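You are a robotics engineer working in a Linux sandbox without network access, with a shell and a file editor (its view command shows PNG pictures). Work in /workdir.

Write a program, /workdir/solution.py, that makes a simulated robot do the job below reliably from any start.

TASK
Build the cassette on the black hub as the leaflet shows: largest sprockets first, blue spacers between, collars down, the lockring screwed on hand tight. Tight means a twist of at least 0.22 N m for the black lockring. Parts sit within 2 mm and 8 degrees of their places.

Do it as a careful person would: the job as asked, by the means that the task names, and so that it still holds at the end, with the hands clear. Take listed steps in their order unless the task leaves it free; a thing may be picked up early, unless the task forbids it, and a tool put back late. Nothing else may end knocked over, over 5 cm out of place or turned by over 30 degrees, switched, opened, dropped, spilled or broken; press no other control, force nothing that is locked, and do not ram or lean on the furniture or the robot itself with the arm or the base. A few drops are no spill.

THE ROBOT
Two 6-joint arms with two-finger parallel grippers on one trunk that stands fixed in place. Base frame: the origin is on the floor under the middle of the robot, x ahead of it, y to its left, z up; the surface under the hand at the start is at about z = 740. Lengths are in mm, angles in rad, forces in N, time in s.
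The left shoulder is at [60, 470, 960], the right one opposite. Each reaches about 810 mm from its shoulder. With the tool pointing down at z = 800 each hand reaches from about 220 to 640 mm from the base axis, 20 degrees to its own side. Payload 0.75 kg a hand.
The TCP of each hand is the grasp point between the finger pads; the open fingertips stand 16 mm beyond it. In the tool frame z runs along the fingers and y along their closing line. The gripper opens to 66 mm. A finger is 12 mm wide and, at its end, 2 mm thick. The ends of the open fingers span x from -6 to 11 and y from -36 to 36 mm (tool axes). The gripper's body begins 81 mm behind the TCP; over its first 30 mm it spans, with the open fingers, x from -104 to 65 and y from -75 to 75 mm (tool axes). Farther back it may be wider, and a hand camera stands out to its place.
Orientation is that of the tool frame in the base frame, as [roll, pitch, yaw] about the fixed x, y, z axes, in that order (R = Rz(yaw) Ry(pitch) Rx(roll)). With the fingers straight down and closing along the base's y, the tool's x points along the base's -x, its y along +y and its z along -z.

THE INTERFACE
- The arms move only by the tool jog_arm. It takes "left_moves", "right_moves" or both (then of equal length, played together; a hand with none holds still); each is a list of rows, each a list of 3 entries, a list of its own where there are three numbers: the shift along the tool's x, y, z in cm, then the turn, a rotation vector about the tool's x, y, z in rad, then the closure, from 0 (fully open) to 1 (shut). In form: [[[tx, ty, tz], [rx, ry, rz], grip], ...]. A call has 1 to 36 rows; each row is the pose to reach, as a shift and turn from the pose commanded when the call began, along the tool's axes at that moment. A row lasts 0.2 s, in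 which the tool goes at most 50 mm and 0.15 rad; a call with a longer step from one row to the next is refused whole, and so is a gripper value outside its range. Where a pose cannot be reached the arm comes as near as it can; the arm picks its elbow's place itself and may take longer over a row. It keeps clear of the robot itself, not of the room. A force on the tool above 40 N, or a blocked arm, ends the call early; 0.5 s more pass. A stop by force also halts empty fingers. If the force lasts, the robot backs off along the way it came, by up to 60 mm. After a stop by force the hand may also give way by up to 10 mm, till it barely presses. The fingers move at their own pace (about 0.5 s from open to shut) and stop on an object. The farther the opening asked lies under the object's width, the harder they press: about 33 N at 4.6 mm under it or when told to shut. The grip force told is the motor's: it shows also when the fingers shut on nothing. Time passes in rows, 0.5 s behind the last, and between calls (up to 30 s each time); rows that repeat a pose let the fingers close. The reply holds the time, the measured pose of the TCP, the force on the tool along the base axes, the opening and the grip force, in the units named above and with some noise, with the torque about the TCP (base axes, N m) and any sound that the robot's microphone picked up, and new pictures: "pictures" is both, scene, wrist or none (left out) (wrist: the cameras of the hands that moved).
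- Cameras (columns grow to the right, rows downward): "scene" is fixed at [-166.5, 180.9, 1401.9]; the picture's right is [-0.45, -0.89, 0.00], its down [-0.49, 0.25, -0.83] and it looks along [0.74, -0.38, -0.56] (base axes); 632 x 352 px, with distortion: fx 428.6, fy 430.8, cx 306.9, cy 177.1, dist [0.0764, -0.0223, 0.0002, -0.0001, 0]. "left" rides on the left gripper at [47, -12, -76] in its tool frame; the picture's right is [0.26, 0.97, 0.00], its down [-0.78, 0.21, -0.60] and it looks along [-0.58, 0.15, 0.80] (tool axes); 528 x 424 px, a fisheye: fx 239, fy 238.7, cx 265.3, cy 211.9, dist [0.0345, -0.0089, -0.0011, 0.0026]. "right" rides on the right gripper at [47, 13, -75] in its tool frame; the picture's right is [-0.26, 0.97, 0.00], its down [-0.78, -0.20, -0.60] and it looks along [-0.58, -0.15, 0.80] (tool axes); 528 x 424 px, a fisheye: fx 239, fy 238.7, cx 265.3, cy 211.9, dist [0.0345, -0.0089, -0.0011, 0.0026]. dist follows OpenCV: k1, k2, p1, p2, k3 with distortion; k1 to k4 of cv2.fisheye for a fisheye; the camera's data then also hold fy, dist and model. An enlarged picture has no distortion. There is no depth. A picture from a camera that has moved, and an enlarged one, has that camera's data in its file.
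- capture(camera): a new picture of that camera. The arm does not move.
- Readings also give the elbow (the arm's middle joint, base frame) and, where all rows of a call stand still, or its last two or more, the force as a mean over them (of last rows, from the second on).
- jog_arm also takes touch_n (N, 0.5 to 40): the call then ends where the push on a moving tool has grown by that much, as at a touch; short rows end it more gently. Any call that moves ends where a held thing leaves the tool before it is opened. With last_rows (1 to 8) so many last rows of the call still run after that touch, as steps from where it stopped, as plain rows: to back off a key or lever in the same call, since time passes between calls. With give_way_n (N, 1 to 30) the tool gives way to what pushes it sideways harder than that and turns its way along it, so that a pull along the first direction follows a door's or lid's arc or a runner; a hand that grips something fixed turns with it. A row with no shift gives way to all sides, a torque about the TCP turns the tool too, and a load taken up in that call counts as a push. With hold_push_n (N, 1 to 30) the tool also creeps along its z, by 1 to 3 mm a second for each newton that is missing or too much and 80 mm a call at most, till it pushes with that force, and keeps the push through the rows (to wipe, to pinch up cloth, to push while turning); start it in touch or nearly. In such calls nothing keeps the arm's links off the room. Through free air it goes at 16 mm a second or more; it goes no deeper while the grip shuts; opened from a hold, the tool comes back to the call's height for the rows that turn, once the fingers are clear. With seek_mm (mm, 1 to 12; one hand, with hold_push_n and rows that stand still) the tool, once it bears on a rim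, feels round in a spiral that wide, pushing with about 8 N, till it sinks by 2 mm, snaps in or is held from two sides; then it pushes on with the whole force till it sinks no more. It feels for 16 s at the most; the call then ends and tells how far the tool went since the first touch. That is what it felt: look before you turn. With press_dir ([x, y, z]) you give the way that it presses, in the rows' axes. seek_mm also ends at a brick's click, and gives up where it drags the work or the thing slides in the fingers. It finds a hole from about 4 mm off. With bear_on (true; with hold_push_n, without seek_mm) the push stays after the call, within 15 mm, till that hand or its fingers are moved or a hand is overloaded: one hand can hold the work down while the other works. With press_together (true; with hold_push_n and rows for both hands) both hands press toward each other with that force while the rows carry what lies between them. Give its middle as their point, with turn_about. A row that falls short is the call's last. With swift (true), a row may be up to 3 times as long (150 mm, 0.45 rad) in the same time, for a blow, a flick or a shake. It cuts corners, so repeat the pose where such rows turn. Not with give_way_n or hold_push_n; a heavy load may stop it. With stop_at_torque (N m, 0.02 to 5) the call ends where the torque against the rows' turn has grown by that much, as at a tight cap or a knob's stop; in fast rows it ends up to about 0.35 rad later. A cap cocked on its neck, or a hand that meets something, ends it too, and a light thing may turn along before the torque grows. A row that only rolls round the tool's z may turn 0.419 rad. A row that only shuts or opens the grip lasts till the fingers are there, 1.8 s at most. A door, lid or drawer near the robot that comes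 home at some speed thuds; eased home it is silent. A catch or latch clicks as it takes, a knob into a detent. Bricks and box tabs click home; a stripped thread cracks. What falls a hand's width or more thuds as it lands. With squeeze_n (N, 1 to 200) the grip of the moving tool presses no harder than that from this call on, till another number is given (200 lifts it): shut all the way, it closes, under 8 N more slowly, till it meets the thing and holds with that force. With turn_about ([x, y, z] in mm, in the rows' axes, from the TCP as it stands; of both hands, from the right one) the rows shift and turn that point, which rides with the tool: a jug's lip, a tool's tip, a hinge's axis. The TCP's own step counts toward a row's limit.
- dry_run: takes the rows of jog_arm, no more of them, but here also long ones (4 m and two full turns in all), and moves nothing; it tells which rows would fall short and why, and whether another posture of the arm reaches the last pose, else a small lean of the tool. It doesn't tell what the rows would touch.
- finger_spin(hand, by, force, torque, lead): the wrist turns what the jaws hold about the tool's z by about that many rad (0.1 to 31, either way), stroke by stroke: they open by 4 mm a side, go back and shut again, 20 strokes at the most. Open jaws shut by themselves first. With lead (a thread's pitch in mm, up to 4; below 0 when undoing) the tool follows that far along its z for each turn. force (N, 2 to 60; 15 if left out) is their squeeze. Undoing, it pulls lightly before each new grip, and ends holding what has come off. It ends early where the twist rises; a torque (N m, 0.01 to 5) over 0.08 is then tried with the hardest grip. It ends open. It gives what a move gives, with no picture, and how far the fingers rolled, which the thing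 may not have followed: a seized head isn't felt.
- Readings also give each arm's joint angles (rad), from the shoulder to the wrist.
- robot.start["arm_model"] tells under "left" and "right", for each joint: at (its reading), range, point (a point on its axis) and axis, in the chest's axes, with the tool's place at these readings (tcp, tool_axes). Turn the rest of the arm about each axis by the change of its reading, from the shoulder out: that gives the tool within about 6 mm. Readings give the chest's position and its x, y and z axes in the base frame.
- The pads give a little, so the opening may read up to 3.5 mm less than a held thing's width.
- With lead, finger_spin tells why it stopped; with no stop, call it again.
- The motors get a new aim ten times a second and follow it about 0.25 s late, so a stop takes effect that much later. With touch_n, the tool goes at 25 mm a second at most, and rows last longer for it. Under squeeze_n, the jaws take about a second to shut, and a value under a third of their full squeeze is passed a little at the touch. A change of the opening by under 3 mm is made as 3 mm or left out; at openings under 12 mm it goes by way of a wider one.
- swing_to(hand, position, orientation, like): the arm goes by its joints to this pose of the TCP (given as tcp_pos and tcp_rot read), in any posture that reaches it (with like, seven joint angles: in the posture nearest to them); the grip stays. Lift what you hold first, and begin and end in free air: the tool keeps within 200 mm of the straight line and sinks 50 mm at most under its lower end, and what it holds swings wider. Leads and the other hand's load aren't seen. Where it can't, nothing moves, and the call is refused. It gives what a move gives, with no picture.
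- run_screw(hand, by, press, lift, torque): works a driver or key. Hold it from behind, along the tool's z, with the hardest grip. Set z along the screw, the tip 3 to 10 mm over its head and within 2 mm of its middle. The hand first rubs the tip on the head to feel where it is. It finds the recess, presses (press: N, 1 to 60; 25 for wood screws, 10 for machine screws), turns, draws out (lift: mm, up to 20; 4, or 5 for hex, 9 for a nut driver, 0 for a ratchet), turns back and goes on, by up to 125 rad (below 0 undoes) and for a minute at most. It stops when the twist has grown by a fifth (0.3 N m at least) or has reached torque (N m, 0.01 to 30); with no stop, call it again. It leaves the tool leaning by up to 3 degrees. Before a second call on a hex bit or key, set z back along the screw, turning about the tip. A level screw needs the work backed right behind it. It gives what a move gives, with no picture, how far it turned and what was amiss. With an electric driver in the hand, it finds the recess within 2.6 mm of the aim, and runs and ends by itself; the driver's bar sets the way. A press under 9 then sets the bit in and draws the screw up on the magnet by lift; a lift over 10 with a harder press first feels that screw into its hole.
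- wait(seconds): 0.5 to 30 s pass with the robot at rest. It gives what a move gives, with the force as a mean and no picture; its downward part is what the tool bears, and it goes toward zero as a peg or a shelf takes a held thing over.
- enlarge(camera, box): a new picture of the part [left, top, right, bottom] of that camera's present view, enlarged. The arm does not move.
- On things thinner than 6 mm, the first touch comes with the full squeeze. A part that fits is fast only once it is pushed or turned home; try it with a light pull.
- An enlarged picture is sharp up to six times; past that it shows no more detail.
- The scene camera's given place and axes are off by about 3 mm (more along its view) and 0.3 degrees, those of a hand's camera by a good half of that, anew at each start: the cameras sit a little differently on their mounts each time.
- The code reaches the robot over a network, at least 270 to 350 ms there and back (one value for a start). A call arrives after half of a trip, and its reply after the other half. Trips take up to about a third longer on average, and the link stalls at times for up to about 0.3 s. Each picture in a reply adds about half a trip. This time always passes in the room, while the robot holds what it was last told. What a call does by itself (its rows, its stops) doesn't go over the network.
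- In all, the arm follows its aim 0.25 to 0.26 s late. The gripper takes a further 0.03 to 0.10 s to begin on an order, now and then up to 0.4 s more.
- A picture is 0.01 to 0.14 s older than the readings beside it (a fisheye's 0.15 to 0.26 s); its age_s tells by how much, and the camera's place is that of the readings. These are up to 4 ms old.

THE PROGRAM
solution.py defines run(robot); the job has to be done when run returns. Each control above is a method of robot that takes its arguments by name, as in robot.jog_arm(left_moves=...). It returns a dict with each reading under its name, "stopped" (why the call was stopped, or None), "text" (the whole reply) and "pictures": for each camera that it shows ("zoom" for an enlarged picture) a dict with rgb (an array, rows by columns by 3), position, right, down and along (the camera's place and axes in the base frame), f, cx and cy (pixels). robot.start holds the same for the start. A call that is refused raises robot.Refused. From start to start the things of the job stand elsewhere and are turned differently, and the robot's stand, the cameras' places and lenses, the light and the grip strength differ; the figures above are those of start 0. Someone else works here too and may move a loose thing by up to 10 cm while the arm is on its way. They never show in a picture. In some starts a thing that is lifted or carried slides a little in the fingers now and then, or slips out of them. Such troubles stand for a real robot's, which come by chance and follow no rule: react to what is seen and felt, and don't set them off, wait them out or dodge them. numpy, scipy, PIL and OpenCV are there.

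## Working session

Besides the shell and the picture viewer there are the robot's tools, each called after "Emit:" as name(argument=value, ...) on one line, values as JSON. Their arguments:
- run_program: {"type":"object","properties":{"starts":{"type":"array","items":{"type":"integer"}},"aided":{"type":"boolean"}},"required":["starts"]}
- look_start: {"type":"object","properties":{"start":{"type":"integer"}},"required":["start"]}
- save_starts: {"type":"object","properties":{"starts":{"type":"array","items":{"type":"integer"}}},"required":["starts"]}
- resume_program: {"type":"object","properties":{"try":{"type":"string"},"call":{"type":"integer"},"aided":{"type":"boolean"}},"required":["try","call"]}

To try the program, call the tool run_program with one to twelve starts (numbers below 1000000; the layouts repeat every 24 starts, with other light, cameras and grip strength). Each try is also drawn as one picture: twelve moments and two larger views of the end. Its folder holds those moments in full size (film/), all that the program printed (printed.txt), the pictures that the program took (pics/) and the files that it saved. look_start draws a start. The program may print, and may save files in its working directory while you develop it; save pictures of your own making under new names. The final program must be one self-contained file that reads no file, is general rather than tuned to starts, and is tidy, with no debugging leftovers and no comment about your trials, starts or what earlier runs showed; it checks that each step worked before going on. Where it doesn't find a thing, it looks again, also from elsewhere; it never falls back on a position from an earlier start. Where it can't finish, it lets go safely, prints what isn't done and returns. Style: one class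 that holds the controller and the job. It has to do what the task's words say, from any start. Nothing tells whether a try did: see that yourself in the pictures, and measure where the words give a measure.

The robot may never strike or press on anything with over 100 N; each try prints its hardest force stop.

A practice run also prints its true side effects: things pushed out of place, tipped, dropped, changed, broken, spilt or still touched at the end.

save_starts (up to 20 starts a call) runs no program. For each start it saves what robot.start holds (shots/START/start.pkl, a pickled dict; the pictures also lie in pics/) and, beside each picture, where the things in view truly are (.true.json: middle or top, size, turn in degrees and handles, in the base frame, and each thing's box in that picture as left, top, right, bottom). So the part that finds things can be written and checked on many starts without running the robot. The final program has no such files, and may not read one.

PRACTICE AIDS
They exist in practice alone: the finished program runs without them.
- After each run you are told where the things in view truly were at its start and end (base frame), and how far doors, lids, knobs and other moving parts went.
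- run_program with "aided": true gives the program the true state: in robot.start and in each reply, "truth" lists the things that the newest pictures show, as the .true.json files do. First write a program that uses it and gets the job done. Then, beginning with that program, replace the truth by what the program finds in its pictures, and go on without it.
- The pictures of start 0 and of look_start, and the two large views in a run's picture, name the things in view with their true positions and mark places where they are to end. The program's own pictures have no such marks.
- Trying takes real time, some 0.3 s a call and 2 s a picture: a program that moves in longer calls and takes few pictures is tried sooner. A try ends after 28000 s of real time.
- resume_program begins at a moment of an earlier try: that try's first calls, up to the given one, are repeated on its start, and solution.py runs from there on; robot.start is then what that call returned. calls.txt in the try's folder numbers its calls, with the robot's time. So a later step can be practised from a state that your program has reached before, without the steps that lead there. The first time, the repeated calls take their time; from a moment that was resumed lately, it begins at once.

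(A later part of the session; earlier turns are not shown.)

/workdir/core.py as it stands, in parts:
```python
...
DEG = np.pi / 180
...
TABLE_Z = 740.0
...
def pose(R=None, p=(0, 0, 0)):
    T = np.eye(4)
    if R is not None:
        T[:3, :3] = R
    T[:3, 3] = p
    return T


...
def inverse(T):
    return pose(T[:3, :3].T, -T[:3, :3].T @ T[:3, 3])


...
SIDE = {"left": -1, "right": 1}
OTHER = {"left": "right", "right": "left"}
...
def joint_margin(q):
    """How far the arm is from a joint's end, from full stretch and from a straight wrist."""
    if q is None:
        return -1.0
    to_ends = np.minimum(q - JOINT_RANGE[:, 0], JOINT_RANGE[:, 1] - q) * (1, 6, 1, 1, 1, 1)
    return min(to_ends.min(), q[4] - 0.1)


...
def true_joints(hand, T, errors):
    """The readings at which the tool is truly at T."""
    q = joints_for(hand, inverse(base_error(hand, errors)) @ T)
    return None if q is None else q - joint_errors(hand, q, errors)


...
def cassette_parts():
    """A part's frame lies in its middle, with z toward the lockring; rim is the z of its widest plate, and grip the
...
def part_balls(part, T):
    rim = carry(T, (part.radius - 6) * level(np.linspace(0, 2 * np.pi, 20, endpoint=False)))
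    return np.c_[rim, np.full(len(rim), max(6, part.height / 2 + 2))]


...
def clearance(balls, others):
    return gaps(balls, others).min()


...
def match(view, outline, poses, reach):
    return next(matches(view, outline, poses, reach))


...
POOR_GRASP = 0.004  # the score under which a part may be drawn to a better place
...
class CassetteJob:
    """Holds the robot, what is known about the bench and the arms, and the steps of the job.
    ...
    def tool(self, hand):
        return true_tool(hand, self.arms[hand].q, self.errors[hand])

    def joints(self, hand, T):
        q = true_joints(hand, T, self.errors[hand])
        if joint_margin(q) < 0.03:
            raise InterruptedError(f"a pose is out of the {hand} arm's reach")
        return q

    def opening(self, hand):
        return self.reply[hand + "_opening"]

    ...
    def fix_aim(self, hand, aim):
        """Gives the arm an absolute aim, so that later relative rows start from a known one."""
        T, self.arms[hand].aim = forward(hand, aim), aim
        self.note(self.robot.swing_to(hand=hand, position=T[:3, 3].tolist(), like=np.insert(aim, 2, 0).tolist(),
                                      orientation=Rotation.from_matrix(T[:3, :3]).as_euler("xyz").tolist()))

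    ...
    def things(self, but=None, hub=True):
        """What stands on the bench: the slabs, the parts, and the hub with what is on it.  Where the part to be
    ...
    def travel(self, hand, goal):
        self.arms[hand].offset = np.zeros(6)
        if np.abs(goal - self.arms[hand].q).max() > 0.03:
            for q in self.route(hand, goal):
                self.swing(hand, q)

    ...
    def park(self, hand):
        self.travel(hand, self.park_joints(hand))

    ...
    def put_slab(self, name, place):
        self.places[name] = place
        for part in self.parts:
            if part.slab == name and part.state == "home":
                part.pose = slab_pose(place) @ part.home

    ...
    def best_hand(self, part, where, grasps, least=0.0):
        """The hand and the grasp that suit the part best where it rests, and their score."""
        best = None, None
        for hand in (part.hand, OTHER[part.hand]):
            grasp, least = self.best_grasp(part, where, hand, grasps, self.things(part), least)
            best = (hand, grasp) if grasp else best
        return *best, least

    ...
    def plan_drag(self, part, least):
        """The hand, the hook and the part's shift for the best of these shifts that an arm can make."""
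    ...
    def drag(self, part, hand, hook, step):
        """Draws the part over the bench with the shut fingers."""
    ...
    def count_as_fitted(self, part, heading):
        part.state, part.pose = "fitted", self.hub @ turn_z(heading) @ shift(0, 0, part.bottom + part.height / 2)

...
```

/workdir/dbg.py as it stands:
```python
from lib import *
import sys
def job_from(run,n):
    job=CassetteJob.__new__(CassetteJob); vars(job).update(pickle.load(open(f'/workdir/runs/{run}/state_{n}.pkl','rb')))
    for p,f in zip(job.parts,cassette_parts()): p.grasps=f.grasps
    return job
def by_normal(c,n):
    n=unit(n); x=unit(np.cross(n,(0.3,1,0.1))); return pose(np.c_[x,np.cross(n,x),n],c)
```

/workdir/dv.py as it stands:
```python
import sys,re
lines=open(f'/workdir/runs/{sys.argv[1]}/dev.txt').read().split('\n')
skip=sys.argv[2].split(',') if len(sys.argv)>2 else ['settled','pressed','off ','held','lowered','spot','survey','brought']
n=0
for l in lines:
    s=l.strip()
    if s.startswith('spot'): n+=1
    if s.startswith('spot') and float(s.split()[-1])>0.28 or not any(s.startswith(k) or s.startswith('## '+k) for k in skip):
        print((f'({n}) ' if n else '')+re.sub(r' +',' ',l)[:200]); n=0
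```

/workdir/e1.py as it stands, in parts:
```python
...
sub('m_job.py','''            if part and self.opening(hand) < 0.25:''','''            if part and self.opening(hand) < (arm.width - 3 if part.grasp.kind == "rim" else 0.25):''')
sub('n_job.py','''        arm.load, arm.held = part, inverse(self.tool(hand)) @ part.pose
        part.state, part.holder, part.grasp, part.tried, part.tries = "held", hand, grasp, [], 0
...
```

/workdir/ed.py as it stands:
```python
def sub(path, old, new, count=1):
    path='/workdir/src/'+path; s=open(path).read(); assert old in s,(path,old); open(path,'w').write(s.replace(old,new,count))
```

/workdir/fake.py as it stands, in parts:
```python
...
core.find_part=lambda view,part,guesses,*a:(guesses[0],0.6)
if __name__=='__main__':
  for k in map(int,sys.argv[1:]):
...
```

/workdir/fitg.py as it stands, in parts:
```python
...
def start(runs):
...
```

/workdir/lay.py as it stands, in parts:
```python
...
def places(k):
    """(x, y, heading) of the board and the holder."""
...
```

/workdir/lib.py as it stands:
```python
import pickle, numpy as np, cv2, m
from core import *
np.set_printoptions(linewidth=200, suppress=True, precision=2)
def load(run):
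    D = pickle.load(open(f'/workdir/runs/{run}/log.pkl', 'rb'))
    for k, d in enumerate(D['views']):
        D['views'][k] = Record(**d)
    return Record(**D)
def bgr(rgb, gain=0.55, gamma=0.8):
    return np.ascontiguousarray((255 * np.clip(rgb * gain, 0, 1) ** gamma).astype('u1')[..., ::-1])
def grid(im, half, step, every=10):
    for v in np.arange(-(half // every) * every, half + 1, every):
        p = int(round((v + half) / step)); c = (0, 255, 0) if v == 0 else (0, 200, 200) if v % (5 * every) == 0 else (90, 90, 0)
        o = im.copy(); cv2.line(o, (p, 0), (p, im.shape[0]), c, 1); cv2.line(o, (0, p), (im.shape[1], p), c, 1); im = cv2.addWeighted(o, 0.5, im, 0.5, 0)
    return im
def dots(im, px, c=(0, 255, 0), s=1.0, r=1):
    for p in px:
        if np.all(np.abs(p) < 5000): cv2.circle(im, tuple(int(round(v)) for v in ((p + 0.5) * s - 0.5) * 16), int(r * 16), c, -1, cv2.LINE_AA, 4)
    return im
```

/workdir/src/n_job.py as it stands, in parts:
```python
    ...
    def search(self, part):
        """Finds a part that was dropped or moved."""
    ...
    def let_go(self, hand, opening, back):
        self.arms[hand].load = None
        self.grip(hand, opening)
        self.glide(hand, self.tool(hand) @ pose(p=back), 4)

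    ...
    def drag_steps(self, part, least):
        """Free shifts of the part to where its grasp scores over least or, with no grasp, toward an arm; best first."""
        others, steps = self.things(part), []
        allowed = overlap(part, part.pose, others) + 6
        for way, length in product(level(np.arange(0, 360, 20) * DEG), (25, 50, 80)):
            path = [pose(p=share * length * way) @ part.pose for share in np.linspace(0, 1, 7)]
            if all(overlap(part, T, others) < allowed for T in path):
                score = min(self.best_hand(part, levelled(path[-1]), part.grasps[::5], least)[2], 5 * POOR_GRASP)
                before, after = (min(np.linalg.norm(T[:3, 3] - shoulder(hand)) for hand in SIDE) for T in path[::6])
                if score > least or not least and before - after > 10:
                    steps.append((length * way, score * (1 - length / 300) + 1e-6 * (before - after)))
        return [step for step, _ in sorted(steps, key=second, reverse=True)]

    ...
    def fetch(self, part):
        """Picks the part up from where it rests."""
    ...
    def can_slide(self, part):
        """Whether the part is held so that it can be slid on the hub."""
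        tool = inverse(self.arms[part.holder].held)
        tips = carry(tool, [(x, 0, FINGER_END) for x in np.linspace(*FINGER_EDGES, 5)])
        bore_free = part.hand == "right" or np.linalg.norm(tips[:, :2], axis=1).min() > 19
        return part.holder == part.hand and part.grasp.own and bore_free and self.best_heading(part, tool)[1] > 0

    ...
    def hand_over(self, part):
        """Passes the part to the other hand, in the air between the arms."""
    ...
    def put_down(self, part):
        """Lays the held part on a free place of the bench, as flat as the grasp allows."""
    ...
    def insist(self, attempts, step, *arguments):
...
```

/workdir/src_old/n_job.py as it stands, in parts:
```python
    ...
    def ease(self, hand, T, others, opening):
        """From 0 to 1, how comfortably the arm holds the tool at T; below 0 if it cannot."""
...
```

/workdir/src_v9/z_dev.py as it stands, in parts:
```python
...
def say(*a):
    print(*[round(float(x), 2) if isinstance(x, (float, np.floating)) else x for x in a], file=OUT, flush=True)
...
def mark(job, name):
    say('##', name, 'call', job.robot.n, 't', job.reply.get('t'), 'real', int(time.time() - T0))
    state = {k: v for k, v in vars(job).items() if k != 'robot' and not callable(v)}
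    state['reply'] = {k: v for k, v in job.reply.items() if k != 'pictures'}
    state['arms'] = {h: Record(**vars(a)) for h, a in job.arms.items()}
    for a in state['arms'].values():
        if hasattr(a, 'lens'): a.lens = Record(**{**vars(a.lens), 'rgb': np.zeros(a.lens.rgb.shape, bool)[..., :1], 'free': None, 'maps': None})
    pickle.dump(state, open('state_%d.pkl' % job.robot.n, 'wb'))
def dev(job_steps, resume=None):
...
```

```bash
cd /workdir && cat > t_all.py <<'E'
from dbg import *
import glob,re,time,sys,os
def cases():
  for f in sorted(glob.glob('runs/0[23]*/dev.txt')):
    run=f.split('/')[1]; name=None; seen=[]
    if int(run[:3])<25 or run.startswith('036') or not os.path.exists(f'runs/{run}/log.pkl'): continue
    for l in open(f):
      m_=re.match(r'TROUBLE the (.*) left the fingers',l)
      if m_: name=m_.group(1)
      m_=re.match(r'\s+confirm \[(.*)\] \[(.*)\] (.*)',l)
      if m_ and name and float(m_.group(3))>0.4:
        c,n=(np.array(m_.group(k).split(),float) for k in (1,2))
        if c[2]<850 and all(np.linalg.norm(c-o)>15 or nm!=name for o,nm in seen): yield run,name,c,n
        seen.append((c,name)); name=None
def job_for(run,name):
  D=pickle.load(open(f'runs/{run}/log.pkl','rb')); j=CassetteJob.__new__(CassetteJob)
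  j.errors,j.places,j.hub=D['errors'],D['places'],D['hub']; j.parts=cassette_parts()
  for s in ('board','holder'): j.put_slab(s,j.places[s])
  for p in j.parts:
    if p.name==name: return j,p
    j.count_as_fitted(p,0)
def outcome(j,p,c,nv,steps=8):
  p.state,p.pose,p.tried,p.tries,p.slack='found',by_normal(c,nv),[],0,0; out=[]
  for k in range(steps):
    p.tries+=1; t0=time.time()
    h,g,s=j.best_hand(p,p.pose,p.grasps)
    pl=(g is None or s<POOR_GRASP and p.tries%3) and j.plan_drag(p,2*s)
    if pl:
      out.append('drag(%s %s lean%d %dmm %.0fs)'%(pl[0][0],'bore' if pl[1].play else 'top',np.arccos(-(p.pose@pl[1].T)[2,2])/DEG+.5,np.linalg.norm(pl[2]),time.time()-t0))
      p.pose=pose(p=pl[2])@p.pose
    elif g: return out+['%s %s lean%d %.4f'%(h[0],g.kind,np.arccos(-(p.pose@g.T)[2,2])/DEG+.5,s)]
    else: out.append('none'); p.slack=min(p.slack+3,9)
  return out+['FAIL']
if __name__=='__main__':
  C=list(cases()); pickle.dump(C,open('v/cases.pkl','wb'))
  for run,name,c,n in C[int(sys.argv[1])::int(sys.argv[2])]:
    j,p=job_for(run,name); print(run,name[:14].ljust(14),c.round(),n,*outcome(j,p,c,n),flush=True)
E
(timeout 560 python3 t_all.py 0 2 > a.txt 2>&1 &) ; timeout 560 python3 t_all.py 1 2 > b.txt 2>&1; sleep 5; sort a.txt b.txt | cut -c1-220
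```

```text
031_start3 11-tooth sproc [ 482. -324.  751.] [ 0. -0.  1.] r rim lean14 0.4447
031_start3 13-tooth sproc [ 520. -222.  751.] [0.35 0.31 0.88] r rim lean13 0.1325
031_start3 15-tooth sproc [515.  81. 781.] [ 0.05 -1.   -0.01] l face lean44 0.3571
031_start3 17-tooth sproc [502. 206. 747.] [-0.01  0.18  0.98] l wall lean4 0.0264
031_start3 19-tooth sproc [522. -41. 772.] [0.01 0.13 0.99] drag(l bore lean50 80mm 2s) r wall lean7 0.0275
031_start3 21-tooth sproc [514. 127. 778.] [ 0.05 -0.57  0.82] drag(l bore lean20 25mm 3s) l face lean71 0.3562
031_start3 first spacer   [ 430. -289.  763.] [ 0. -0.  1.] r rim lean14 0.9071
031_start3 second spacer  [ 557. -260.  746.] [0.26 0.15 0.95] r rim lean4 0.4080
031_start3 sprocket clust [520.  42. 812.] [ 0.07 -1.    0.02] l face lean48 0.3646
031_start3 third spacer   [ 507. -438.  758.] [-0.32  0.19  0.93] r rim lean8 0.7887
031_start9 11-tooth sproc [ 379. -181.  759.] [0.33 0.16 0.93] r rim lean15 0.1773
031_start9 15-tooth sproc [470. 229. 748.] [-0.02 -0.18 -0.98] l wall lean4 0.0172
031_start9 17-tooth sproc [461. 250. 741.] [-0.  0.  1.] l wall lean0 0.0118
031_start9 19-tooth sproc [439. -81. 762.] [0.26 0.07 0.96] drag(r top lean20 25mm 4s) r wall lean15 0.0080
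031_start9 21-tooth sproc [551. 199. 756.] [-0.21 -0.28  0.94] l wall lean29 0.0272
031_start9 first spacer   [370. -98. 763.] [-0.46 -0.07  0.88] r rim lean14 0.8438
031_start9 lockring       [ 457. -256.  755.] [0. 0. 1.] r rim lean14 0.8714
031_start9 second spacer  [ 420. -184.  761.] [-0.35 -0.26  0.9 ] r rim lean14 0.2859
031_start9 sprocket clust [477.  51. 811.] [ 0.36 -0.93 -0.02] l face lean37 0.3848
031_start9 third spacer   [ 395. -264.  760.] [0.32 0.22 0.92] r rim lean10 0.8787
032_start12 sprocket clust [611.  -2. 745.] [-0.  0. -1.] drag(l top lean50 80mm 1s) l wall lean22 0.0071
033_start12 11-tooth sproc [ 417. -138.  742.] [ 0.  0. -1.] drag(r bore lean20 50mm 6s) r rim lean0 0.0224
033_start12 15-tooth sproc [ 520. -218.  762.] [ 0.48 -0.1   0.87] r wall lean26 0.0169
033_start12 17-tooth sproc [447. 256. 746.] [0.03 0.17 0.99] l wall lean4 0.0193
033_start12 19-tooth sproc [ 251. -266.  742.] [-0.   -0.01  1.  ] r wall lean1 0.0169
033_start12 21-tooth sproc [454. 170. 776.] [-0.09 -0.57  0.82] l wall lean5 0.0079
033_start12 first spacer   [ 429. -200.  764.] [-0. -0.  1.] r rim lean14 0.8223
033_start12 lockring       [ 356. -465.  746.] [-0.  0. -1.] r rim lean14 0.0369
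033_start12 second spacer  [ 386. -152.  741.] [-0. -0.  1.] r rim lean14 0.3954
033_start12 sprocket clust [615.  16. 743.] [ 0.  0. -1.] drag(l top lean38 80mm 1s) l wall lean14 0.0100
033_start7 13-tooth sproc [ 512. -205.  743.] [ 0. -0.  1.] r rim lean30 0.1278
033_start7 17-tooth sproc [513. 172. 769.] [0. 0. 1.] l wall lean14 0.0349
033_start7 19-tooth sproc [486.  14. 790.] [ 0.19  0.98 -0.04] l face lean44 0.3964
033_start7 21-tooth sproc [509. 131. 794.] [ 0.2   0.98 -0.  ] l face lean37 0.3862
033_start7 first spacer   [ 217. -168.  744.] [-0.    0.01  1.  ] r rim lean14 0.4288
033_start7 lockring       [ 493. -268.  765.] [-0.47 -0.07 -0.88] r rim lean15 0.0513
033_start7 second spacer  [ 593. -169.  741.] [ 0.   -0.01  1.  ] r rim lean23 0.0042
033_start7 sprocket clust [612.   5. 744.] [-0. -0. -1.] l wall lean46 0.0000
033_start7 third spacer   [ 314. -104.  743.] [ 0.01 -0.    1.  ] r rim lean13 0.4259
034_start12 sprocket clust [275. -65. 745.] [-0.  0. -1.] r wall lean14 0.0802
034_start12 sprocket clust [604.  55. 744.] [-0.    0.01 -1.  ] drag(l top lean20 50mm 2s) l wall lean14 0.0107
034_start16 sprocket clust [422.  57. 810.] [-0.14 -0.99 -0.02] l face lean17 0.4034
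034_start21 sprocket clust [ 487. -271.  772.] [-0.17  0.13 -0.98] r wall lean18 0.0885
034_start3 sprocket clust [538.  54. 810.] [ 0.08 -0.98 -0.19] l face lean58 0.3550
034_start7 sprocket clust [617. -27. 743.] [ 0.01 -0.    1.  ] drag(r top lean50 50mm 1s) drag(r top lean38 50mm 1s) drag(r top lean20 50mm 1s) none drag(r top lean20 25mm 2s) r wall lean1 0.0024
035_start26 second spacer  [ 633. -246.  740.] [0. 0. 1.] r rim lean14 0.1240
035_start38 21-tooth sproc [427. 137. 774.] [-0.08  0.55  0.83] l face lean72 0.0496
035_start41 first spacer   [ 405. -110.  756.] [-0.03  0.75  0.66] r rim lean29 0.0515
035_start42 second spacer  [ 440. -206.  760.] [0.35 0.27 0.9 ] r rim lean23 0.0679
035_start47 17-tooth sproc [200.  90. 740.] [-0.01  0.01  1.  ] drag(l top lean20 50mm 5s) l wall lean1 0.0136
035_start47 17-tooth sproc [334. -44. 742.] [0. 0. 1.] r wall lean0 0.0196
037_start12 11-tooth sproc [ 479. -178.  758.] [-0.1   0.24  0.96] r rim lean24 0.0828
037_start12 21-tooth sproc [376.  58. 782.] [-0.95  0.15  0.28] l face lean24 0.3900
037_start12 sprocket clust [ 602. -217.  750.] [ 0.08 -0.02  1.  ] r wall lean13 0.0177
037_start21 21-tooth sproc [638.   0. 738.] [ 0. -0.  1.] drag(l top lean50 80mm 1s) drag(l top lean20 80mm 2s) l wall lean0 0.0032
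037_start21 lockring       [ 457. -287.  755.] [ 0. -0. -1.] r rim lean14 0.0143
037_start3 17-tooth sproc [510. 154. 785.] [ 0.09 -1.    0.  ] l face lean19 0.3715
037_start9 11-tooth sproc [ 421. -142.  759.] [-0.09  0.34  0.94] r rim lean34 0.2035
037_start9 17-tooth sproc [569. 183. 741.] [0. 0. 1.] l wall lean0 0.0043
037_start9 sprocket clust [476.  52. 812.] [ 0.36 -0.93 -0.02] l face lean37 0.3830
```

```bash
cd /workdir && tail -2 a.txt b.txt | cut -c1-150; python3 - <<'E'
from ed import sub
sub('n_job.py','''if score > least or not least and before - after > 10:''','''if score > least or least < POOR_GRASP / 4 and before - after > 10:''')
sub('n_job.py','''"""Free shifts of the part to where its grasp scores over least or, with no grasp, toward an arm; best first."""''','''"""Free shifts of the part to where its grasp scores over least or, if that is little, toward an arm."""''')
E
cat > src/zz_far.py <<'E'
def scatter(job,part,rng,xs):
    hand=part.holder; things=job.things(); tool=inverse(job.arms[hand].held); options=[]
    for R in Rotation.random(20000,rng).as_matrix():
        h=part.radius*np.hypot(*R[2,:2])+part.height/2
        T=pose(R,(rng.uniform(*xs),rng.uniform(-300,200),TABLE_Z+h+rng.uniform(8,50)))
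        if job.ease(hand,T@tool,things,job.opening(hand))>0.1 and clearance(part_balls(part,T),things)>4 and joint_margin(true_joints(hand,T@tool@pose(p=part.grasp.back),job.errors[hand]))>0.1:
            options.append(T@tool)
            if len(options)>3: break
    goal=options[-1]; job.park(OTHER[hand]); job.travel(hand,job.joints(hand,goal))
    say('## scatter',part.name,part.pose[:3,3],part.pose[:3,2])
    part.state='lost'; job.let_go(hand,part.grasp.spread,part.grasp.back)
def regain(job,part):
    if part.state=='held':
        part.tries+=1
        if part.tries>2: job.put_down(part)
    if part.state=='lost': job.search(part)
    if part.state in ('home','found'): job.fetch(part)
    for _ in range(3):
        if part.state=='held' and not job.can_slide(part): job.hand_over(part)
    say('## REGAINED',part.name,job.can_slide(part),job.reply.get('t'))
def probe(job):
    rng=np.random.default_rng(int(job.robot.start['left_tcp_pos'][0]*10)+SEED)
    real=job.zoom; count=[0]
    def zoom(*a):
        count[0]+=1
        if count[0]>130: raise RuntimeError('probe: too many pictures')
        return real(*a)
    job.zoom=zoom
    for hand in SIDE: job.fix_aim(hand, job.arms[hand].q)
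    job.insist(4,job.survey); job.insist(4,job.find_hub); mark(job,'surveyed')
    for part,repeats in zip(job.parts,REPEATS):
        count[0]=0; job.insist(10,regain,job,part)
        for _ in range(repeats):
            count[0]=0
            with suppress(InterruptedError): scatter(job,part,rng,XS)
            job.insist(10,regain,job,part)
        job.insist(7,job.mount,part)
    job.insist(3,job.clear_hands)
SEED,REPEATS,XS=1,(2,1,3),(560,630)
run=dev(probe)
E
python3 build.py src/z_dev.py src/zz_far.py
```

```text
tail: option used in invalid context -- 2
```

Emit:
run_program(starts=[12,21,7,3], aided=true)

```text
start 12: the program ran to its end; ended at 1593 s after 689 calls; force stops 0; side effects: none; picture: runs/038_start12/film.png
truly, at the start (base frame, mm): sprocket cluster middle [424.0, 81.0, 812.0], turned 80.0 degrees; blue spacer middle [424.0, -206.0, 763.0], turned -103.0 degrees; twenty-one-tooth sprocket middle [436.0, 161.0, 794.0], turned -10.0 degrees; blue spacer middle [385.0, -371.0, 763.0], turned -103.0 degrees; nineteen-tooth sprocket middle [415.0, 43.0, 790.0], turned -10.0 degrees; blue spacer middle [486.0, -308.0, 763.0], turned -103.0 degrees; seventeen-tooth sprocket middle [444.0, 201.0, 786.0], turned -10.0 degrees; fifteen-tooth sprocket middle [431.0, 122.0, 782.0], turned -100.0 degrees; thirteen-tooth sprocket middle [506.0, -225.0, 764.0], turned -103.0 degrees; eleven-tooth sprocket middle [405.0, -288.0, 764.0], turned -103.0 degrees; black lockring middle [466.0, -391.0, 757.0], turned -103.0 degrees; sprocket holder middle [431.0, 122.0, 759.0], turned -100.0 degrees; peg board middle [445.0, -298.0, 752.0], turned -103.0 degrees; yellow scrap tray middle [620.0, 290.0, 755.0], turned -90.0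 degrees
truly, at the end (base frame, mm): sprocket cluster middle [510.0, -106.0, 868.0], turned -50.0 degrees; blue spacer middle [510.0, -105.0, 875.0], turned 55.0 degrees; twenty-one-tooth sprocket middle [510.0, -105.0, 877.0], turned 110.0 degrees; blue spacer middle [385.0, -371.0, 763.0], turned -103.0 degrees; nineteen-tooth sprocket middle [414.0, 43.0, 790.0], turned -9.0 degrees; blue spacer middle [486.0, -308.0, 763.0], turned -103.0 degrees; seventeen-tooth sprocket middle [442.0, 200.0, 786.0], turned -10.0 degrees; fifteen-tooth sprocket middle [429.0, 121.0, 782.0], turned -13.0 degrees; thirteen-tooth sprocket middle [506.0, -225.0, 764.0], turned -103.0 degrees; eleven-tooth sprocket middle [405.0, -288.0, 764.0], turned -103.0 degrees; black lockring middle [466.0, -391.0, 757.0], turned -103.0 degrees; peg board middle [445.0, -298.0, 752.0], turned -103.0 degrees
Trouble: the 21-tooth sprocket lay where it could not be gripped
Trouble: the 21-tooth sprocket lay where it could not be gripped
Trouble: the 21-tooth sprocket lay where it could not be gripped
Trouble: the 21-tooth sprocket lay where it could not be gripped
Trouble: the 21-tooth sprocket lay where it could not be gripped
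Trouble: the 21-tooth sprocket lay where it could not be gripped
Trouble: the 21-tooth sprocket lay where it could not be gripped

start 21: the program ran to its end; ended at 640 s after 333 calls; force stops 0; side effects: none; picture: runs/038_start21/film.png
truly, at the start (base frame, mm): sprocket cluster middle [465.0, 49.0, 812.0], turned 108.0 degrees; blue spacer middle [408.0, -244.0, 763.0], turned -100.0 degrees; twenty-one-tooth sprocket middle [438.0, 125.0, 794.0], turned 18.0 degrees; blue spacer middle [379.0, -411.0, 763.0], turned -100.0 degrees; nineteen-tooth sprocket middle [476.0, 11.0, 790.0], turned 18.0 degrees; blue spacer middle [476.0, -341.0, 763.0], turned -100.0 degrees; seventeen-tooth sprocket middle [426.0, 163.0, 786.0], turned 18.0 degrees; fifteen-tooth sprocket middle [452.0, 88.0, 782.0], turned -72.0 degrees; thirteen-tooth sprocket middle [491.0, -258.0, 764.0], turned -100.0 degrees; eleven-tooth sprocket middle [393.0, -327.0, 764.0], turned -100.0 degrees; black lockring middle [462.0, -425.0, 757.0], turned -100.0 degrees; sprocket holder middle [452.0, 88.0, 759.0], turned -72.0 degrees; peg board middle [435.0, -334.0, 752.0], turned -100.0 degrees
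truly, at the end (base frame, mm): sprocket cluster middle [558.0, 151.0, 745.0], turned -100.0 degrees; blue spacer middle [408.0, -244.0, 763.0], turned -100.0 degrees; twenty-one-tooth sprocket middle [438.0, 125.0, 794.0], turned 18.0 degrees; blue spacer middle [379.0, -411.0, 763.0], turned -100.0 degrees; nineteen-tooth sprocket middle [476.0, 11.0, 790.0], turned 18.0 degrees; blue spacer middle [476.0, -341.0, 763.0], turned -100.0 degrees; seventeen-tooth sprocket middle [426.0, 163.0, 786.0], turned 18.0 degrees; fifteen-tooth sprocket middle [451.0, 87.0, 782.0], turned 15.0 degrees; thirteen-tooth sprocket middle [491.0, -258.0, 764.0], turned -100.0 degrees; eleven-tooth sprocket middle [393.0, -327.0, 764.0], turned -100.0 degrees; black lockring middle [462.0, -425.0, 757.0], turned -100.0 degrees; sprocket holder middle [452.0, 88.0, 759.0], turned -72.0 degrees; yellow scrap tray middle [620.0, 290.0, 755.0], turned -90.0 degrees; ratchet spring middle [540.0, 550.0, 743.0], turned -90.0 degrees; new ratchet ring middle [470.0, 550.0, 744.0], turned -90.0 degrees; worn ratchet ring middle [610.0, 550.0, 744.0], turned -90.0 degrees
Trouble: the sprocket cluster left the fingers
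Trouble: the sprocket cluster left the fingers
Trouble: the sprocket cluster lay where it could not be gripped
Trouble: the sprocket cluster lay where it could not be gripped
Trouble: the sprocket cluster left the fingers
Trouble: the sprocket cluster left the fingers
Trouble: the sprocket cluster lay where it could not be gripped
Trouble: the sprocket cluster lay where it could not be gripped
Trouble: the sprocket cluster left the fingers
Trouble: the sprocket cluster lay where it could not be gripped
Traceback (most recent call last):
  File "solution.py", line 2038, in run
    job_steps(job)
    ~~~~~~~~~^^^^^
  File "solution.py", line 2080, in probe
    job.insist(10,regain,job,part)
    ~~~~~~~~~~^^^^^^^^^^^^^^^^^^^^
  File "solution.py", line 1963, in insist
    raise RuntimeError(reason)
RuntimeError: the sprocket cluster lay where it could not be gripped

start 7: the program ran to its end; ended at 702 s after 345 calls; force stops 0; side effects: none; picture: runs/038_start7/film.png
truly, at the start (base frame, mm): sprocket cluster middle [495.0, 50.0, 812.0], turned 78.0 degrees; blue spacer middle [465.0, -273.0, 763.0], turned -86.0 degrees; twenty-one-tooth sprocket middle [511.0, 130.0, 794.0], turned -12.0 degrees; blue spacer middle [476.0, -443.0, 763.0], turned -86.0 degrees; nineteen-tooth sprocket middle [485.0, 13.0, 790.0], turned -12.0 degrees; blue spacer middle [554.0, -352.0, 763.0], turned -86.0 degrees; seventeen-tooth sprocket middle [520.0, 169.0, 786.0], turned -12.0 degrees; fifteen-tooth sprocket middle [504.0, 91.0, 782.0], turned -102.0 degrees; thirteen-tooth sprocket middle [549.0, -268.0, 764.0], turned -86.0 degrees; eleven-tooth sprocket middle [470.0, -358.0, 764.0], turned -86.0 degrees; black lockring middle [560.0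, -437.0, 757.0], turned -86.0 degrees; sprocket holder middle [504.0, 90.0, 759.0], turned -102.0 degrees
truly, at the end (base frame, mm): sprocket cluster middle [609.0, 116.0, 751.0], turned -130.0 degrees; blue spacer middle [465.0, -273.0, 763.0], turned -86.0 degrees; twenty-one-tooth sprocket middle [222.0, 238.0, 741.0], turned -55.0 degrees; blue spacer middle [476.0, -443.0, 763.0], turned -86.0 degrees; nineteen-tooth sprocket middle [484.0, 11.0, 790.0], turned -12.0 degrees; blue spacer middle [554.0, -352.0, 763.0], turned -86.0 degrees; seventeen-tooth sprocket middle [518.0, 168.0, 786.0], turned -52.0 degrees; fifteen-tooth sprocket middle [503.0, 89.0, 782.0], turned -159.0 degrees; thirteen-tooth sprocket middle [549.0, -268.0, 764.0], turned -86.0 degrees; eleven-tooth sprocket middle [470.0, -358.0, 764.0], turned -86.0 degrees; black lockring middle [560.0, -437.0, 757.0], turned -86.0 degrees; yellow scrap tray middle [620.0, 290.0, 755.0], turned -90.0 degrees; sprocket holder middle [503.0, 89.0, 759.0], turned -102.0 degrees; cassette leaflet middle [775.0, -29.0, 873.0], turned -101.0 degrees; hub service leaflet middle [834.0, 435.0, 873.0], turned -90.0 degrees; peg board middle [512.0, -355.0, 752.0], turned -86.0 degrees
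Trouble: the sprocket cluster lay where it could not be gripped
Trouble: the sprocket cluster lay where it could not be gripped
Trouble: the sprocket cluster lay where it could not be gripped
Trouble: the sprocket cluster lay where it could not be gripped
Trouble: the sprocket cluster lay where it could not be gripped
Trouble: the sprocket cluster lay where it could not be gripped
Trouble: the sprocket cluster lay where it could not be gripped
Trouble: the sprocket cluster lay where it could not be gripped
Trouble: the sprocket cluster lay where it could not be gripped
Trouble: the sprocket cluster lay where it could not be gripped
Traceback (most recent call last):
  File "solution.py", line 2038, in run
    job_steps(job)
    ~~~~~~~~~^^^^^
  File "solution.py", line 2080, in probe
    job.insist(10,regain,job,part)
    ~~~~~~~~~~^^^^^^^^^^^^^^^^^^^^
  File "solution.py", line 1963, in insist
    raise RuntimeError(reason)
RuntimeError: the sprocket cluster lay where it could not be gripped

start 3: the program ran to its end; ended at 745 s after 222 calls; force stops 0; side effects: none; picture: runs/038_start3/film.png
truly, at the start (base frame, mm): sprocket cluster middle [522.0, 44.0, 812.0], turned 95.0 degrees; blue spacer middle [434.0, -287.0, 763.0], turned -61.0 degrees; twenty-one-tooth sprocket middle [513.0, 124.0, 794.0], turned 5.0 degrees; blue spacer middle [517.0, -435.0, 763.0], turned -61.0 degrees; nineteen-tooth sprocket middle [523.0, 5.0, 790.0], turned 5.0 degrees; blue spacer middle [549.0, -320.0, 763.0], turned -61.0 degrees; seventeen-tooth sprocket middle [510.0, 164.0, 786.0], turned 5.0 degrees; fifteen-tooth sprocket middle [518.0, 85.0, 782.0], turned -85.0 degrees; thirteen-tooth sprocket middle [507.0, -246.0, 764.0], turned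 -61.0 degrees; eleven-tooth sprocket middle [475.0, -361.0, 764.0], turned -61.0 degrees; black lockring middle [590.0, -394.0, 757.0], turned -61.0 degrees; sprocket holder middle [518.0, 85.0, 759.0], turned -85.0 degrees
truly, at the end (base frame, mm): sprocket cluster middle [594.0, -1.0, 785.0], turned -56.0 degrees; blue spacer middle [434.0, -287.0, 763.0], turned -61.0 degrees; twenty-one-tooth sprocket middle [513.0, 124.0, 794.0], turned 5.0 degrees; blue spacer middle [517.0, -435.0, 763.0], turned -61.0 degrees; nineteen-tooth sprocket middle [523.0, 6.0, 790.0], turned -37.0 degrees; blue spacer middle [549.0, -320.0, 763.0], turned -61.0 degrees; seventeen-tooth sprocket middle [510.0, 164.0, 786.0], turned 5.0 degrees; fifteen-tooth sprocket middle [517.0, 85.0, 782.0], turned 2.0 degrees; thirteen-tooth sprocket middle [507.0, -246.0, 764.0], turned -61.0 degrees; eleven-tooth sprocket middle [475.0, -361.0, 764.0], turned -61.0 degrees; black lockring middle [590.0, -394.0, 757.0], turned -61.0 degrees; yellow scrap tray middle [620.0, 290.0, 755.0], turned -90.0 degrees; sprocket holder middle [518.0, 85.0, 759.0], turned -85.0 degrees; peg board middle [512.0, -340.0, 752.0], turned -61.0 degrees; hub service leaflet middle [834.0, 435.0, 873.0], turned -90.0 degrees
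Traceback (most recent call last):
  File "solution.py", line 2038, in run
    job_steps(job)
    ~~~~~~~~~^^^^^
  File "solution.py", line 2080, in probe
    job.insist(10,regain,job,part)
    ~~~~~~~~~~^^^^^^^^^^^^^^^^^^^^
  File "solution.py", line 1958, in insist
    return step(*arguments)
  File "solution.py", line 2060, in regain
    if part.state=='lost': job.search(part)
                           ~~~~~~~~~~^^^^^^
  File "solution.py", line 1408, in search
    for view, rough in self.sightings(part):
                       ~~~~~~~~~~~~~~^^^^^^
  File "solution.py", line 1379, in sightings
    view = self.zoom(hand, point + 15 * UP, part.radius + 50)
  File "solution.py", line 2070, in zoom
    if count[0]>130: raise RuntimeError('probe: too many pictures')
                     ^^^^^^^^^^^^^^^^^^^^^^^^^^^^^^^^^^^^^^^^^^^^^^
RuntimeError: probe: too many pictures
```

```bash
cd /workdir; for s in 12 21; do echo "=== $s"; python3 dv.py 038_start$s | grep -v 'spot'; done
```

```text
=== 12
hub [513.84 -98. 898.16] [-0.32 0.75 1.16] [0. 0. 0.03] 0.77
 grasp left face True 0.0 1.0 0.72 0.37 41.9
 close [ 0.15 -0.81 0.82] [ -0.94 0.68 -120.26] 0.51
 take left face True 0.0 1.0 0.73 0.37
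 gripped 10.2 23.4 [ 0.54 -0.42 -0.47] [-2.8, 3.8, -0.6]
## REGAINED sprocket cluster True 134.0
## scatter sprocket cluster [592.42 174.18 843.2 ] [-0.86 -0.32 0.39]
 confirm [543.04 146.55 741.84] [-0.01 0. -1. ] 0.55
 grasp left wall False 0.0 0.25 0.22 None 0.55
 close [ 1.73 -1.3 -1.58] [ -0.85 0.15 -119.82] 0.54
 take left wall False 0.0 0.5 0.14 None
 gripped 46.5 22.4 [ 0.6 -0.39 -0.07] [-4.4, 1.3, 0.2]
 meeting right face True 1.0 0.91 None 0.2 [ 51.46 27.53 79.5 26.15 43.32 -55.27]
 close [ 0.66 -0.93 -0.93] [0.37 0.83 0.86] 0.6
 take right face True 0.0 1.0 0.9 None
 gripped 10.3 23.0 [0.01 0.13 0.05] [0.0, 0.8, 0.1]
 meeting left face True 1.0 0.68 0.36 0.45 [ 62.54 35.8 54.79 -12.34 89.72 -75.43]
 close [-1.1 -0.8 0.4] [-0.7 -0.07 0.54] 0.45
 take left face True 0.0 1.0 0.59 0.36
 gripped 10.3 23.0 [-0.84 -0.67 0.5 ] [-1.7, 2.7, 0.8]
## REGAINED sprocket cluster True 292.4
## scatter sprocket cluster [561.17 29.99 845.18] [-0.62 -0.77 -0.11]
 confirm [529.8 37.85 745.09] [-0. -0. -1.] 0.56
 grasp left wall False 0.0 0.5 0.19 None 0.97
 close [0.61 1.75 1.25] [-0.14 -0.23 -0.15] 0.52
 take left wall False 0.0 0.5 0.21 None
 gripped 44.5 22.8 [0.81 0.21 0.07] [2.5, -2.4, -0.9]
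 meeting right face True 1.0 0.97 0.36 0.21 [ 69.98 23.86 117.53 -131.16 46.79 144.07]
 close [ 2.19 1.73 -1.49] [ 0.29 -0.17 0.53] 0.57
 take right face True 0.0 1.0 0.97 0.36
 gripped 10.3 23.4 [ 0.04 -0.37 -0.67] [-4.7, -4.2, -0.3]
 meeting left face True 1.0 0.96 0.35 0.46 [32.23 35.26 93.24 78.5 79.96 62.73]
 close [-1.08 -1.67 -1.5 ] [-0.24 0.01 0.57] 0.48
 take left face True 0.0 1.0 0.92 0.35
 gripped 10.3 23.1 [ 0.75 -0.06 0.25] [2.0, -1.3, -0.4]
## REGAINED sprocket cluster True 445.5
 wide 0.48
 seat [-0.06 -0.1 0.16] [ 0.07 -0.03 0.26] 0.49 hub [-0.36 -0.74 -0.55] 0.68
## done sprocket cluster call 186 t 515.0 real 548
 grasp right rim True 0.0 1.0 0.82 0.7 81.89
 close [-0.82 -0.47 0.19] [ 0.01 0.01 -0. ] 0.7
 take right rim True 0.0 1.0 0.82 0.7
 gripped 40.6 22.8 [ 0.08 -0.9 0.56] [0.2, 0.8, 0.4]
## REGAINED first spacer True 537.1
## scatter first spacer [ 575.47 -241.92 789.15] [-0.78 -0.53 0.34]
 confirm [ 603.07 -221.4 741.19] [-0. -0. 1.] 0.75
 grasp right rim True 2.5 0.5 0.34 0.69 19.5
 close [-0.58 2.24 0.65] [-0.3 0.18 -0. ] 0.56
 take right rim True 2.5 0.5 0.33 0.69
 gripped 40.3 23.2 [-2.11 -3.66 -3.35] [-1.1, -2.0, 8.0]
## REGAINED first spacer True 601.7
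 seat [-0.18 -0.39 1.97] [-0.67 0.22 -0. ] 0.33 hub [-0.54 0.93 -0.22] 0.74
## done first spacer call 245 t 634.4 real 679
 grasp left face True 0.0 1.0 0.97 0.35 41.2
 close [ 0.69 -4.22 -0.23] [ -0.07 0.22 122.84] 0.56
 take left face True 0.0 1.0 0.87 0.35
 gripped 1.1 23.4 [-1.02 0.07 -0.99] [4.1, -4.9, 1.0]
## REGAINED 21-tooth sprocket True 664.4
## scatter 21-tooth sprocket [568.17 168.89 825.03] [-0.77 -0.41 0.49]
 confirm [598.79 191.9 739.37] [-0. 0. 1.] 0.58
 grasp left wall False 2.5 0.15 0.19 None 0.28
 close [-2.67 0.07 -0.49] [0.41 0.16 0.03] 0.65
 take left wall False 2.5 0.15 0.19 None
 gripped 26.2 23.2 [-0.14 -1.17 -3.88] [-4.4, 4.0, 7.8]
 meeting right face True 1.0 0.96 0.22 0.21 [ 53.97 19.93 116.05 135.19 34.1 62.47]
 close [ 5.18 -0.18 1.32] [ -0.19 -0.03 120.22] 0.55
 take right face True 0.0 1.0 0.96 None
 gripped 0.8 22.8 [-0.37 -0.08 -1.45] [1.5, 2.0, 0.0]
 meeting left face True 1.0 0.8 0.36 0.46 [ 42.12 13.58 116.8 89.89 40.05 -10.7 ]
 close [0.38 0.02 0.83] [ 0.35 0.49 -0.01] 0.57
 take left face True 0.0 1.0 0.8 0.36
 gripped 0.8 23.2 [-0.13 -0.08 0.29] [0.9, -3.0, 0.5]
## REGAINED 21-tooth sprocket True 811.6
## scatter 21-tooth sprocket [570.1 47.11 795.41] [-0.84 -0.09 -0.54]
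 confirm [572.13 47.89 739.19] [-0. -0. 1.] 0.63
 drag left 0.0 0.19 [ 0.31 -0.53 -0.79] [-0.4 0.68 -0.62] [-40. 69.28 0. ]
 close [-11.97 -1.69 2.1 ] [-2.15 -1.15 44.19] 0.02
 close [-12.43 -1.8 -3.22] [ 2.67 1.8 167.74] 0.03
TROUBLE the 21-tooth sprocket lay where it could not be gripped
 confirm [573.04 125.15 739.5 ] [0. 0.01 1. ] 0.63
 drag left 0.0 0.24 [ 0.2 -0.28 -0.94] [ 0.81 0.59 -0. ] [-8.68 49.24 0. ]
 close [ 0.46 -0.12 -0.04] [-0.03 0.14 0. ] 0.62
 dragged [ 0.78 -4.09 3.85] [1.1, -1.2, 4.3]
TROUBLE the 21-tooth sprocket lay where it could not be gripped
 confirm [561.98 163.82 739.02] [0. 0.01 1. ] 0.59
 grasp left wall False 2.5 0.15 0.3 None 0.45
 close [-2.66 0.78 -0.16] [ 0.08 -0.65 120.01] 0.66
 take left wall False 2.5 0.15 0.3 None
 gripped 26.3 22.6 [-0.5 -1.27 -4.37] [-11.9, 7.2, 10.1]
 meeting right face True 1.0 0.97 None 0.21 [ 80.36 31.47 97.7 -97.51 51.5 -41.04]
 close [-3.79 -1.12 1.8 ] [-0.06 0.11 -1.09] 0.61
 take right face True 0.0 1.0 0.97 None
 gripped 1.1 23.3 [ 0.18 0.23 -0.36] [4.4, 5.2, 2.2]
 meeting left face True 1.0 0.64 0.36 0.44 [ 50.83 33.39 60.62 13.86 85.32 -97.69]
 close [ 0.88 -0.41 -0.15] [0.44 0.18 0.32] 0.61
 take left face True 0.0 1.0 0.66 0.36
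 gripped 0.8 22.8 [0.78 0.38 1.15] [0.1, 0.2, 0.3]
## REGAINED 21-tooth sprocket True 1060.6
## scatter 21-tooth sprocket [569.02 167.79 825.77] [-0.58 0.8 0.16]
 confirm [608.34 109.79 739.63] [0.01 0. 1. ] 0.71
 drag left 0.0 0.24 [ 0.33 -0.08 -0.94] [-0.48 0.84 -0.24] [-40. 69.28 0. ]
 close [ 0.81 2.16 -0.42] [-0.31 -0.61 -0.02] 0.59
 dragged [ 1.56 -3.43 2.36] [2.3, -3.5, 0.7]
TROUBLE the 21-tooth sprocket lay where it could not be gripped
 confirm [605. 115.69 738.97] [-0. -0. 1.] 0.65
 drag left 0.0 0.24 [ 0.21 -0.27 -0.94] [ 0.8 0.6 -0. ] [-40. 69.28 0. ]
 close [ 1.8 -1.69 0.5 ] [-0.33 0.19 -0.14] 0.6
 dragged [ 1.58 -3.96 2.08] [-0.9, -2.2, 1.3]
TROUBLE the 21-tooth sprocket lay where it could not be gripped
 confirm [602.52 118.6 739.53] [0.01 0. 1. ] 0.7
 drag left 0.0 0.24 [ 0.29 -0.19 -0.94] [-0.79 0.51 -0.34] [-61.28 51.42 0. ]
 close [-1.94 -1.59 -0.74] [ 0.65 0.2 -0.05] 0.6
 dragged [ 2.15 -1.78 3. ] [3.7, -3.8, 3.1]
TROUBLE the 21-tooth sprocket lay where it could not be gripped
 confirm [596.13 126.84 739.01] [ 0. -0. 1.] 0.61
 drag left 0.0 0.24 [ 0.29 -0.18 -0.94] [-0.18 0.95 -0.24] [-46.98 17.1 0. ]
 close [1.19 0.32 0.29] [-0.35 -0.05 -0.13] 0.58
 dragged [ 3.56 -1.21 2.5 ] [-0.5, 0.0, 0.9]
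TROUBLE the 21-tooth sprocket lay where it could not be gripped
 confirm [586.46 133.18 739.7 ] [-0. 0.01 1. ] 0.63
 drag left 0.0 0.24 [ 0.21 -0.27 -0.94] [ 0.79 0.61 -0. ] [-38.3 32.14 0. ]
 close [-0.04 -0.24 -0.23] [-0.12 0.07 -0.04] 0.6
 dragged [ 2.73 -1.9 3.78] [-0.8, -0.4, 3.6]
TROUBLE the 21-tooth sprocket lay where it could not be gripped
 confirm [556.34 160.7 739.24] [-0. 0.01 1. ] 0.61
 grasp left wall False 2.5 0.15 0.31 None 0.47
 close [-2.35 1.23 -0.05] [ 0.42 0.54 -119.98] 0.66
 take left wall False 2.5 0.15 0.32 None
 gripped 26.2 23.0 [-0.34 -0.15 -3.84] [-12.9, 7.0, 9.9]
 meeting right face True 1.0 0.94 0.22 0.21 [ 45.43 25.29 106.57 104.15 50.75 90.6 ]
 close [0.9 3.67 0.69] [ -0.1 0.38 -121.41] 0.52
 take right face True 0.0 1.0 0.94 None
 gripped 0.8 22.9 [ 0.98 -1.21 1.81] [-4.6, -8.4, 1.0]
 meeting left face True 1.0 0.43 0.36 0.43 [ 43.06 21.55 89.99 40.95 59.55 -28.15]
 close [ 1.56 1.73 -0.2 ] [ 0.64 -0.53 0.09] 0.58
 take left face True 0.0 1.0 0.42 0.36
 gripped 0.8 23.0 [-0.05 0.04 0.59] [-2.8, 1.2, -0.1]
## REGAINED 21-tooth sprocket True 1514.5
 wide 0.61
 seat [ 0.41 -0.28 0.08] [-0.18 -0.15 0.11] 0.41 hub [-0.08 -0.48 -0.41] 0.69
## done 21-tooth sprocket call 688 t 1588.1 real 1667
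## end call 689 t 1593.3 real 1670

=== 21
hub [ 509.19 -103.95 897.21] [-0.42 1.01 0.21] [ 0. 0. -0.01] 0.79
 grasp left face True 0.0 1.0 0.45 0.34 37.5
 close [-0.01 -0.99 0.98] [ 1.12 0.75 119.9 ] 0.6
 take left face True 0.0 1.0 0.43 0.34
 gripped 10.2 29.0 [-1.53 -0.69 1.49] [0.5, -2.6, 1.0]
## REGAINED sprocket cluster True 130.8
## scatter sprocket cluster [561.11 85.58 842.89] [ 0.17 -0.93 0.31]
 confirm [559.24 132.59 744.49] [0. 0. 1.] 0.57
 grasp left wall False 2.5 0.15 0.25 None 0.38
 close [ 0.01 0.95 -0.09] [ 0.47 -0.32 -119.94] 0.55
 take left wall False 2.5 0.15 0.24 None
 gripped 42.4 28.5 [-0.3 -1.23 -4.21] [-7.4, 5.6, 9.0]
call 76 jog_arm t 188.5 STOP stopped in row 4 (left hand): the held thing left the tool; the commanded pose is now the measured one [] [533.3, 151.8, 774.9] [300.5, -421.0, 1079.5]
TROUBLE the sprocket cluster left the fingers
 confirm [557.7 135.1 744.33] [-0. -0. 1.] 0.57
 grasp left wall False 2.5 0.15 0.22 None 0.33
 close [0.27 0.34 0.34] [ 0.08 -0.19 -120.05] 0.59
 take left wall False 2.5 0.15 0.22 None
 gripped 43.6 28.1 [-0.91 -0. -3.48] [8.1, -4.4, 14.3]
call 103 jog_arm t 234.2 STOP stopped in row 4 (left hand): the held thing left the tool; the commanded pose is now the measured one [] [550.5, 168.0, 770.7] [300.6, -420.8, 1079.7]
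TROUBLE the sprocket cluster left the fingers
 confirm [557.68 139.29 744.51] [-0. -0. 1.] 0.56
 drag left 0.0 0.24 [ 0.28 -0.19 -0.94] [-0.78 0.52 -0.34] [-4.34 24.62 0. ]
 close [0.38 0.43 0.12] [ -0.1 0.23 119.95] 0.58
 dragged [-2.22 0.5 -4.96] [4.7, -3.1, -1.8]
TROUBLE the sprocket cluster lay where it could not be gripped
 confirm [557.61 140.04 744.49] [-0. -0. 1.] 0.56
 drag left 0.0 0.24 [ 0.29 -0.19 -0.94] [-0.78 0.52 -0.34] [-4.34 24.62 0. ]
 close [-0.53 0.04 0.16] [ 0.18 -0.08 -119.98] 0.59
 dragged [-2.2 1.07 -5.69] [9.3, -4.2, -2.1]
TROUBLE the sprocket cluster lay where it could not be gripped
 confirm [557.46 140.93 744.62] [-0. -0. 1.] 0.55
 grasp left wall False 2.5 0.15 0.25 None 0.11
 close [-0.09 0.16 -0.16] [ 0.18 0.06 -120. ] 0.6
 take left wall False 2.5 0.15 0.25 None
 gripped 43.8 27.4 [-0.97 -0.08 -3.65] [5.6, -3.0, 12.1]
call 186 jog_arm t 381.3 STOP stopped in row 4 (left hand): the held thing left the tool; the commanded pose is now the measured one [] [548.9, 173.4, 775.6] [300.5, -420.8, 1079.8]
TROUBLE the sprocket cluster left the fingers
 confirm [558.08 145.95 744.61] [-0. -0. 1.] 0.56
 grasp left wall False 2.5 0.15 0.2 None 0.09
 close [ 0.46 -0.62 -0.13] [ 0.13 0.34 -0.02] 0.56
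 take left wall False 2.5 0.15 0.27 None
 gripped 44.4 27.9 [-0.36 -1.52 -3.8 ] [-6.6, 3.6, 11.3]
call 217 jog_arm t 432.0 STOP stopped in row 4 (left hand): the held thing left the tool; the commanded pose is now the measured one [] [536.6, 167.5, 776.4] [300.5, -420.8, 1079.8]
TROUBLE the sprocket cluster left the fingers
 confirm [556.13 146.29 744.31] [-0. -0. 1.] 0.57
 drag left 0.0 0.24 [ 0.21 -0.27 -0.94] [-0.96 0.11 -0.24] [-12.5 21.65 0. ]
 close [0.4 0.37 0.25] [ -0.05 0.19 119.93] 0.54
 dragged [-4.2 0.19 -5.62] [-2.6, 1.8, -2.1]
TROUBLE the sprocket cluster lay where it could not be gripped
 confirm [555.09 146.89 744.34] [-0. -0. 1.] 0.56
 drag left 0.0 0.24 [ 0.21 -0.27 -0.94] [-0.96 0.11 -0.24] [-12.5 21.65 0. ]
 close [-0.5 0.28 0.46] [ 0.04 -0.18 -0.04] 0.55
 dragged [-0.9 1.43 -4.55] [-2.9, 1.7, -1.2]
TROUBLE the sprocket cluster lay where it could not be gripped
 confirm [555.66 146.89 744.62] [-0. -0. 1.] 0.57
 grasp left wall False 2.5 0.15 0.28 None 0.04
 close [ 0.09 0.06 -0.11] [-0.11 -0.14 -0.07] 0.59
 take left wall False 2.5 0.15 0.28 None
 gripped 43.0 28.2 [-1.25 -0.03 -4.24] [-7.0, 5.1, 11.8]
call 304 jog_arm t 585.3 STOP stopped in row 4 (left hand): the held thing left the tool; the commanded pose is now the measured one [] [545.7, 180.4, 774.9] [300.5, -420.8, 1079.8]
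TROUBLE the sprocket cluster left the fingers
 confirm [556.07 150.41 744.38] [-0. -0. 1.] 0.57
 drag left 0.0 0.24 [ 0.21 -0.27 -0.94] [-0.96 0.1 -0.24] [-12.5 21.65 0. ]
 close [-0.57 0.3 0.19] [ 0.25 -0.05 -120.05] 0.54
 dragged [-2.63 1.39 -4.36] [-3.8, 2.0, -1.2]
TROUBLE the sprocket cluster lay where it could not be gripped
CRASH Traceback (most recent call last):
 File "solution.py", line 2038, in run
 job_steps(job)
 ~~~~~~~~~^^^^^
 File "solution.py", line 2080, in probe
 job.insist(10,regain,job,part)
 ~~~~~~~~~~^^^^^^^^^^^^^^^^^^^^
 File "solution.py", line 1963, in insist
 raise RuntimeError(reason)
RuntimeError: the sprocket cluster lay where it could not be gripped

## end call 333 t 639.8 real 583
```

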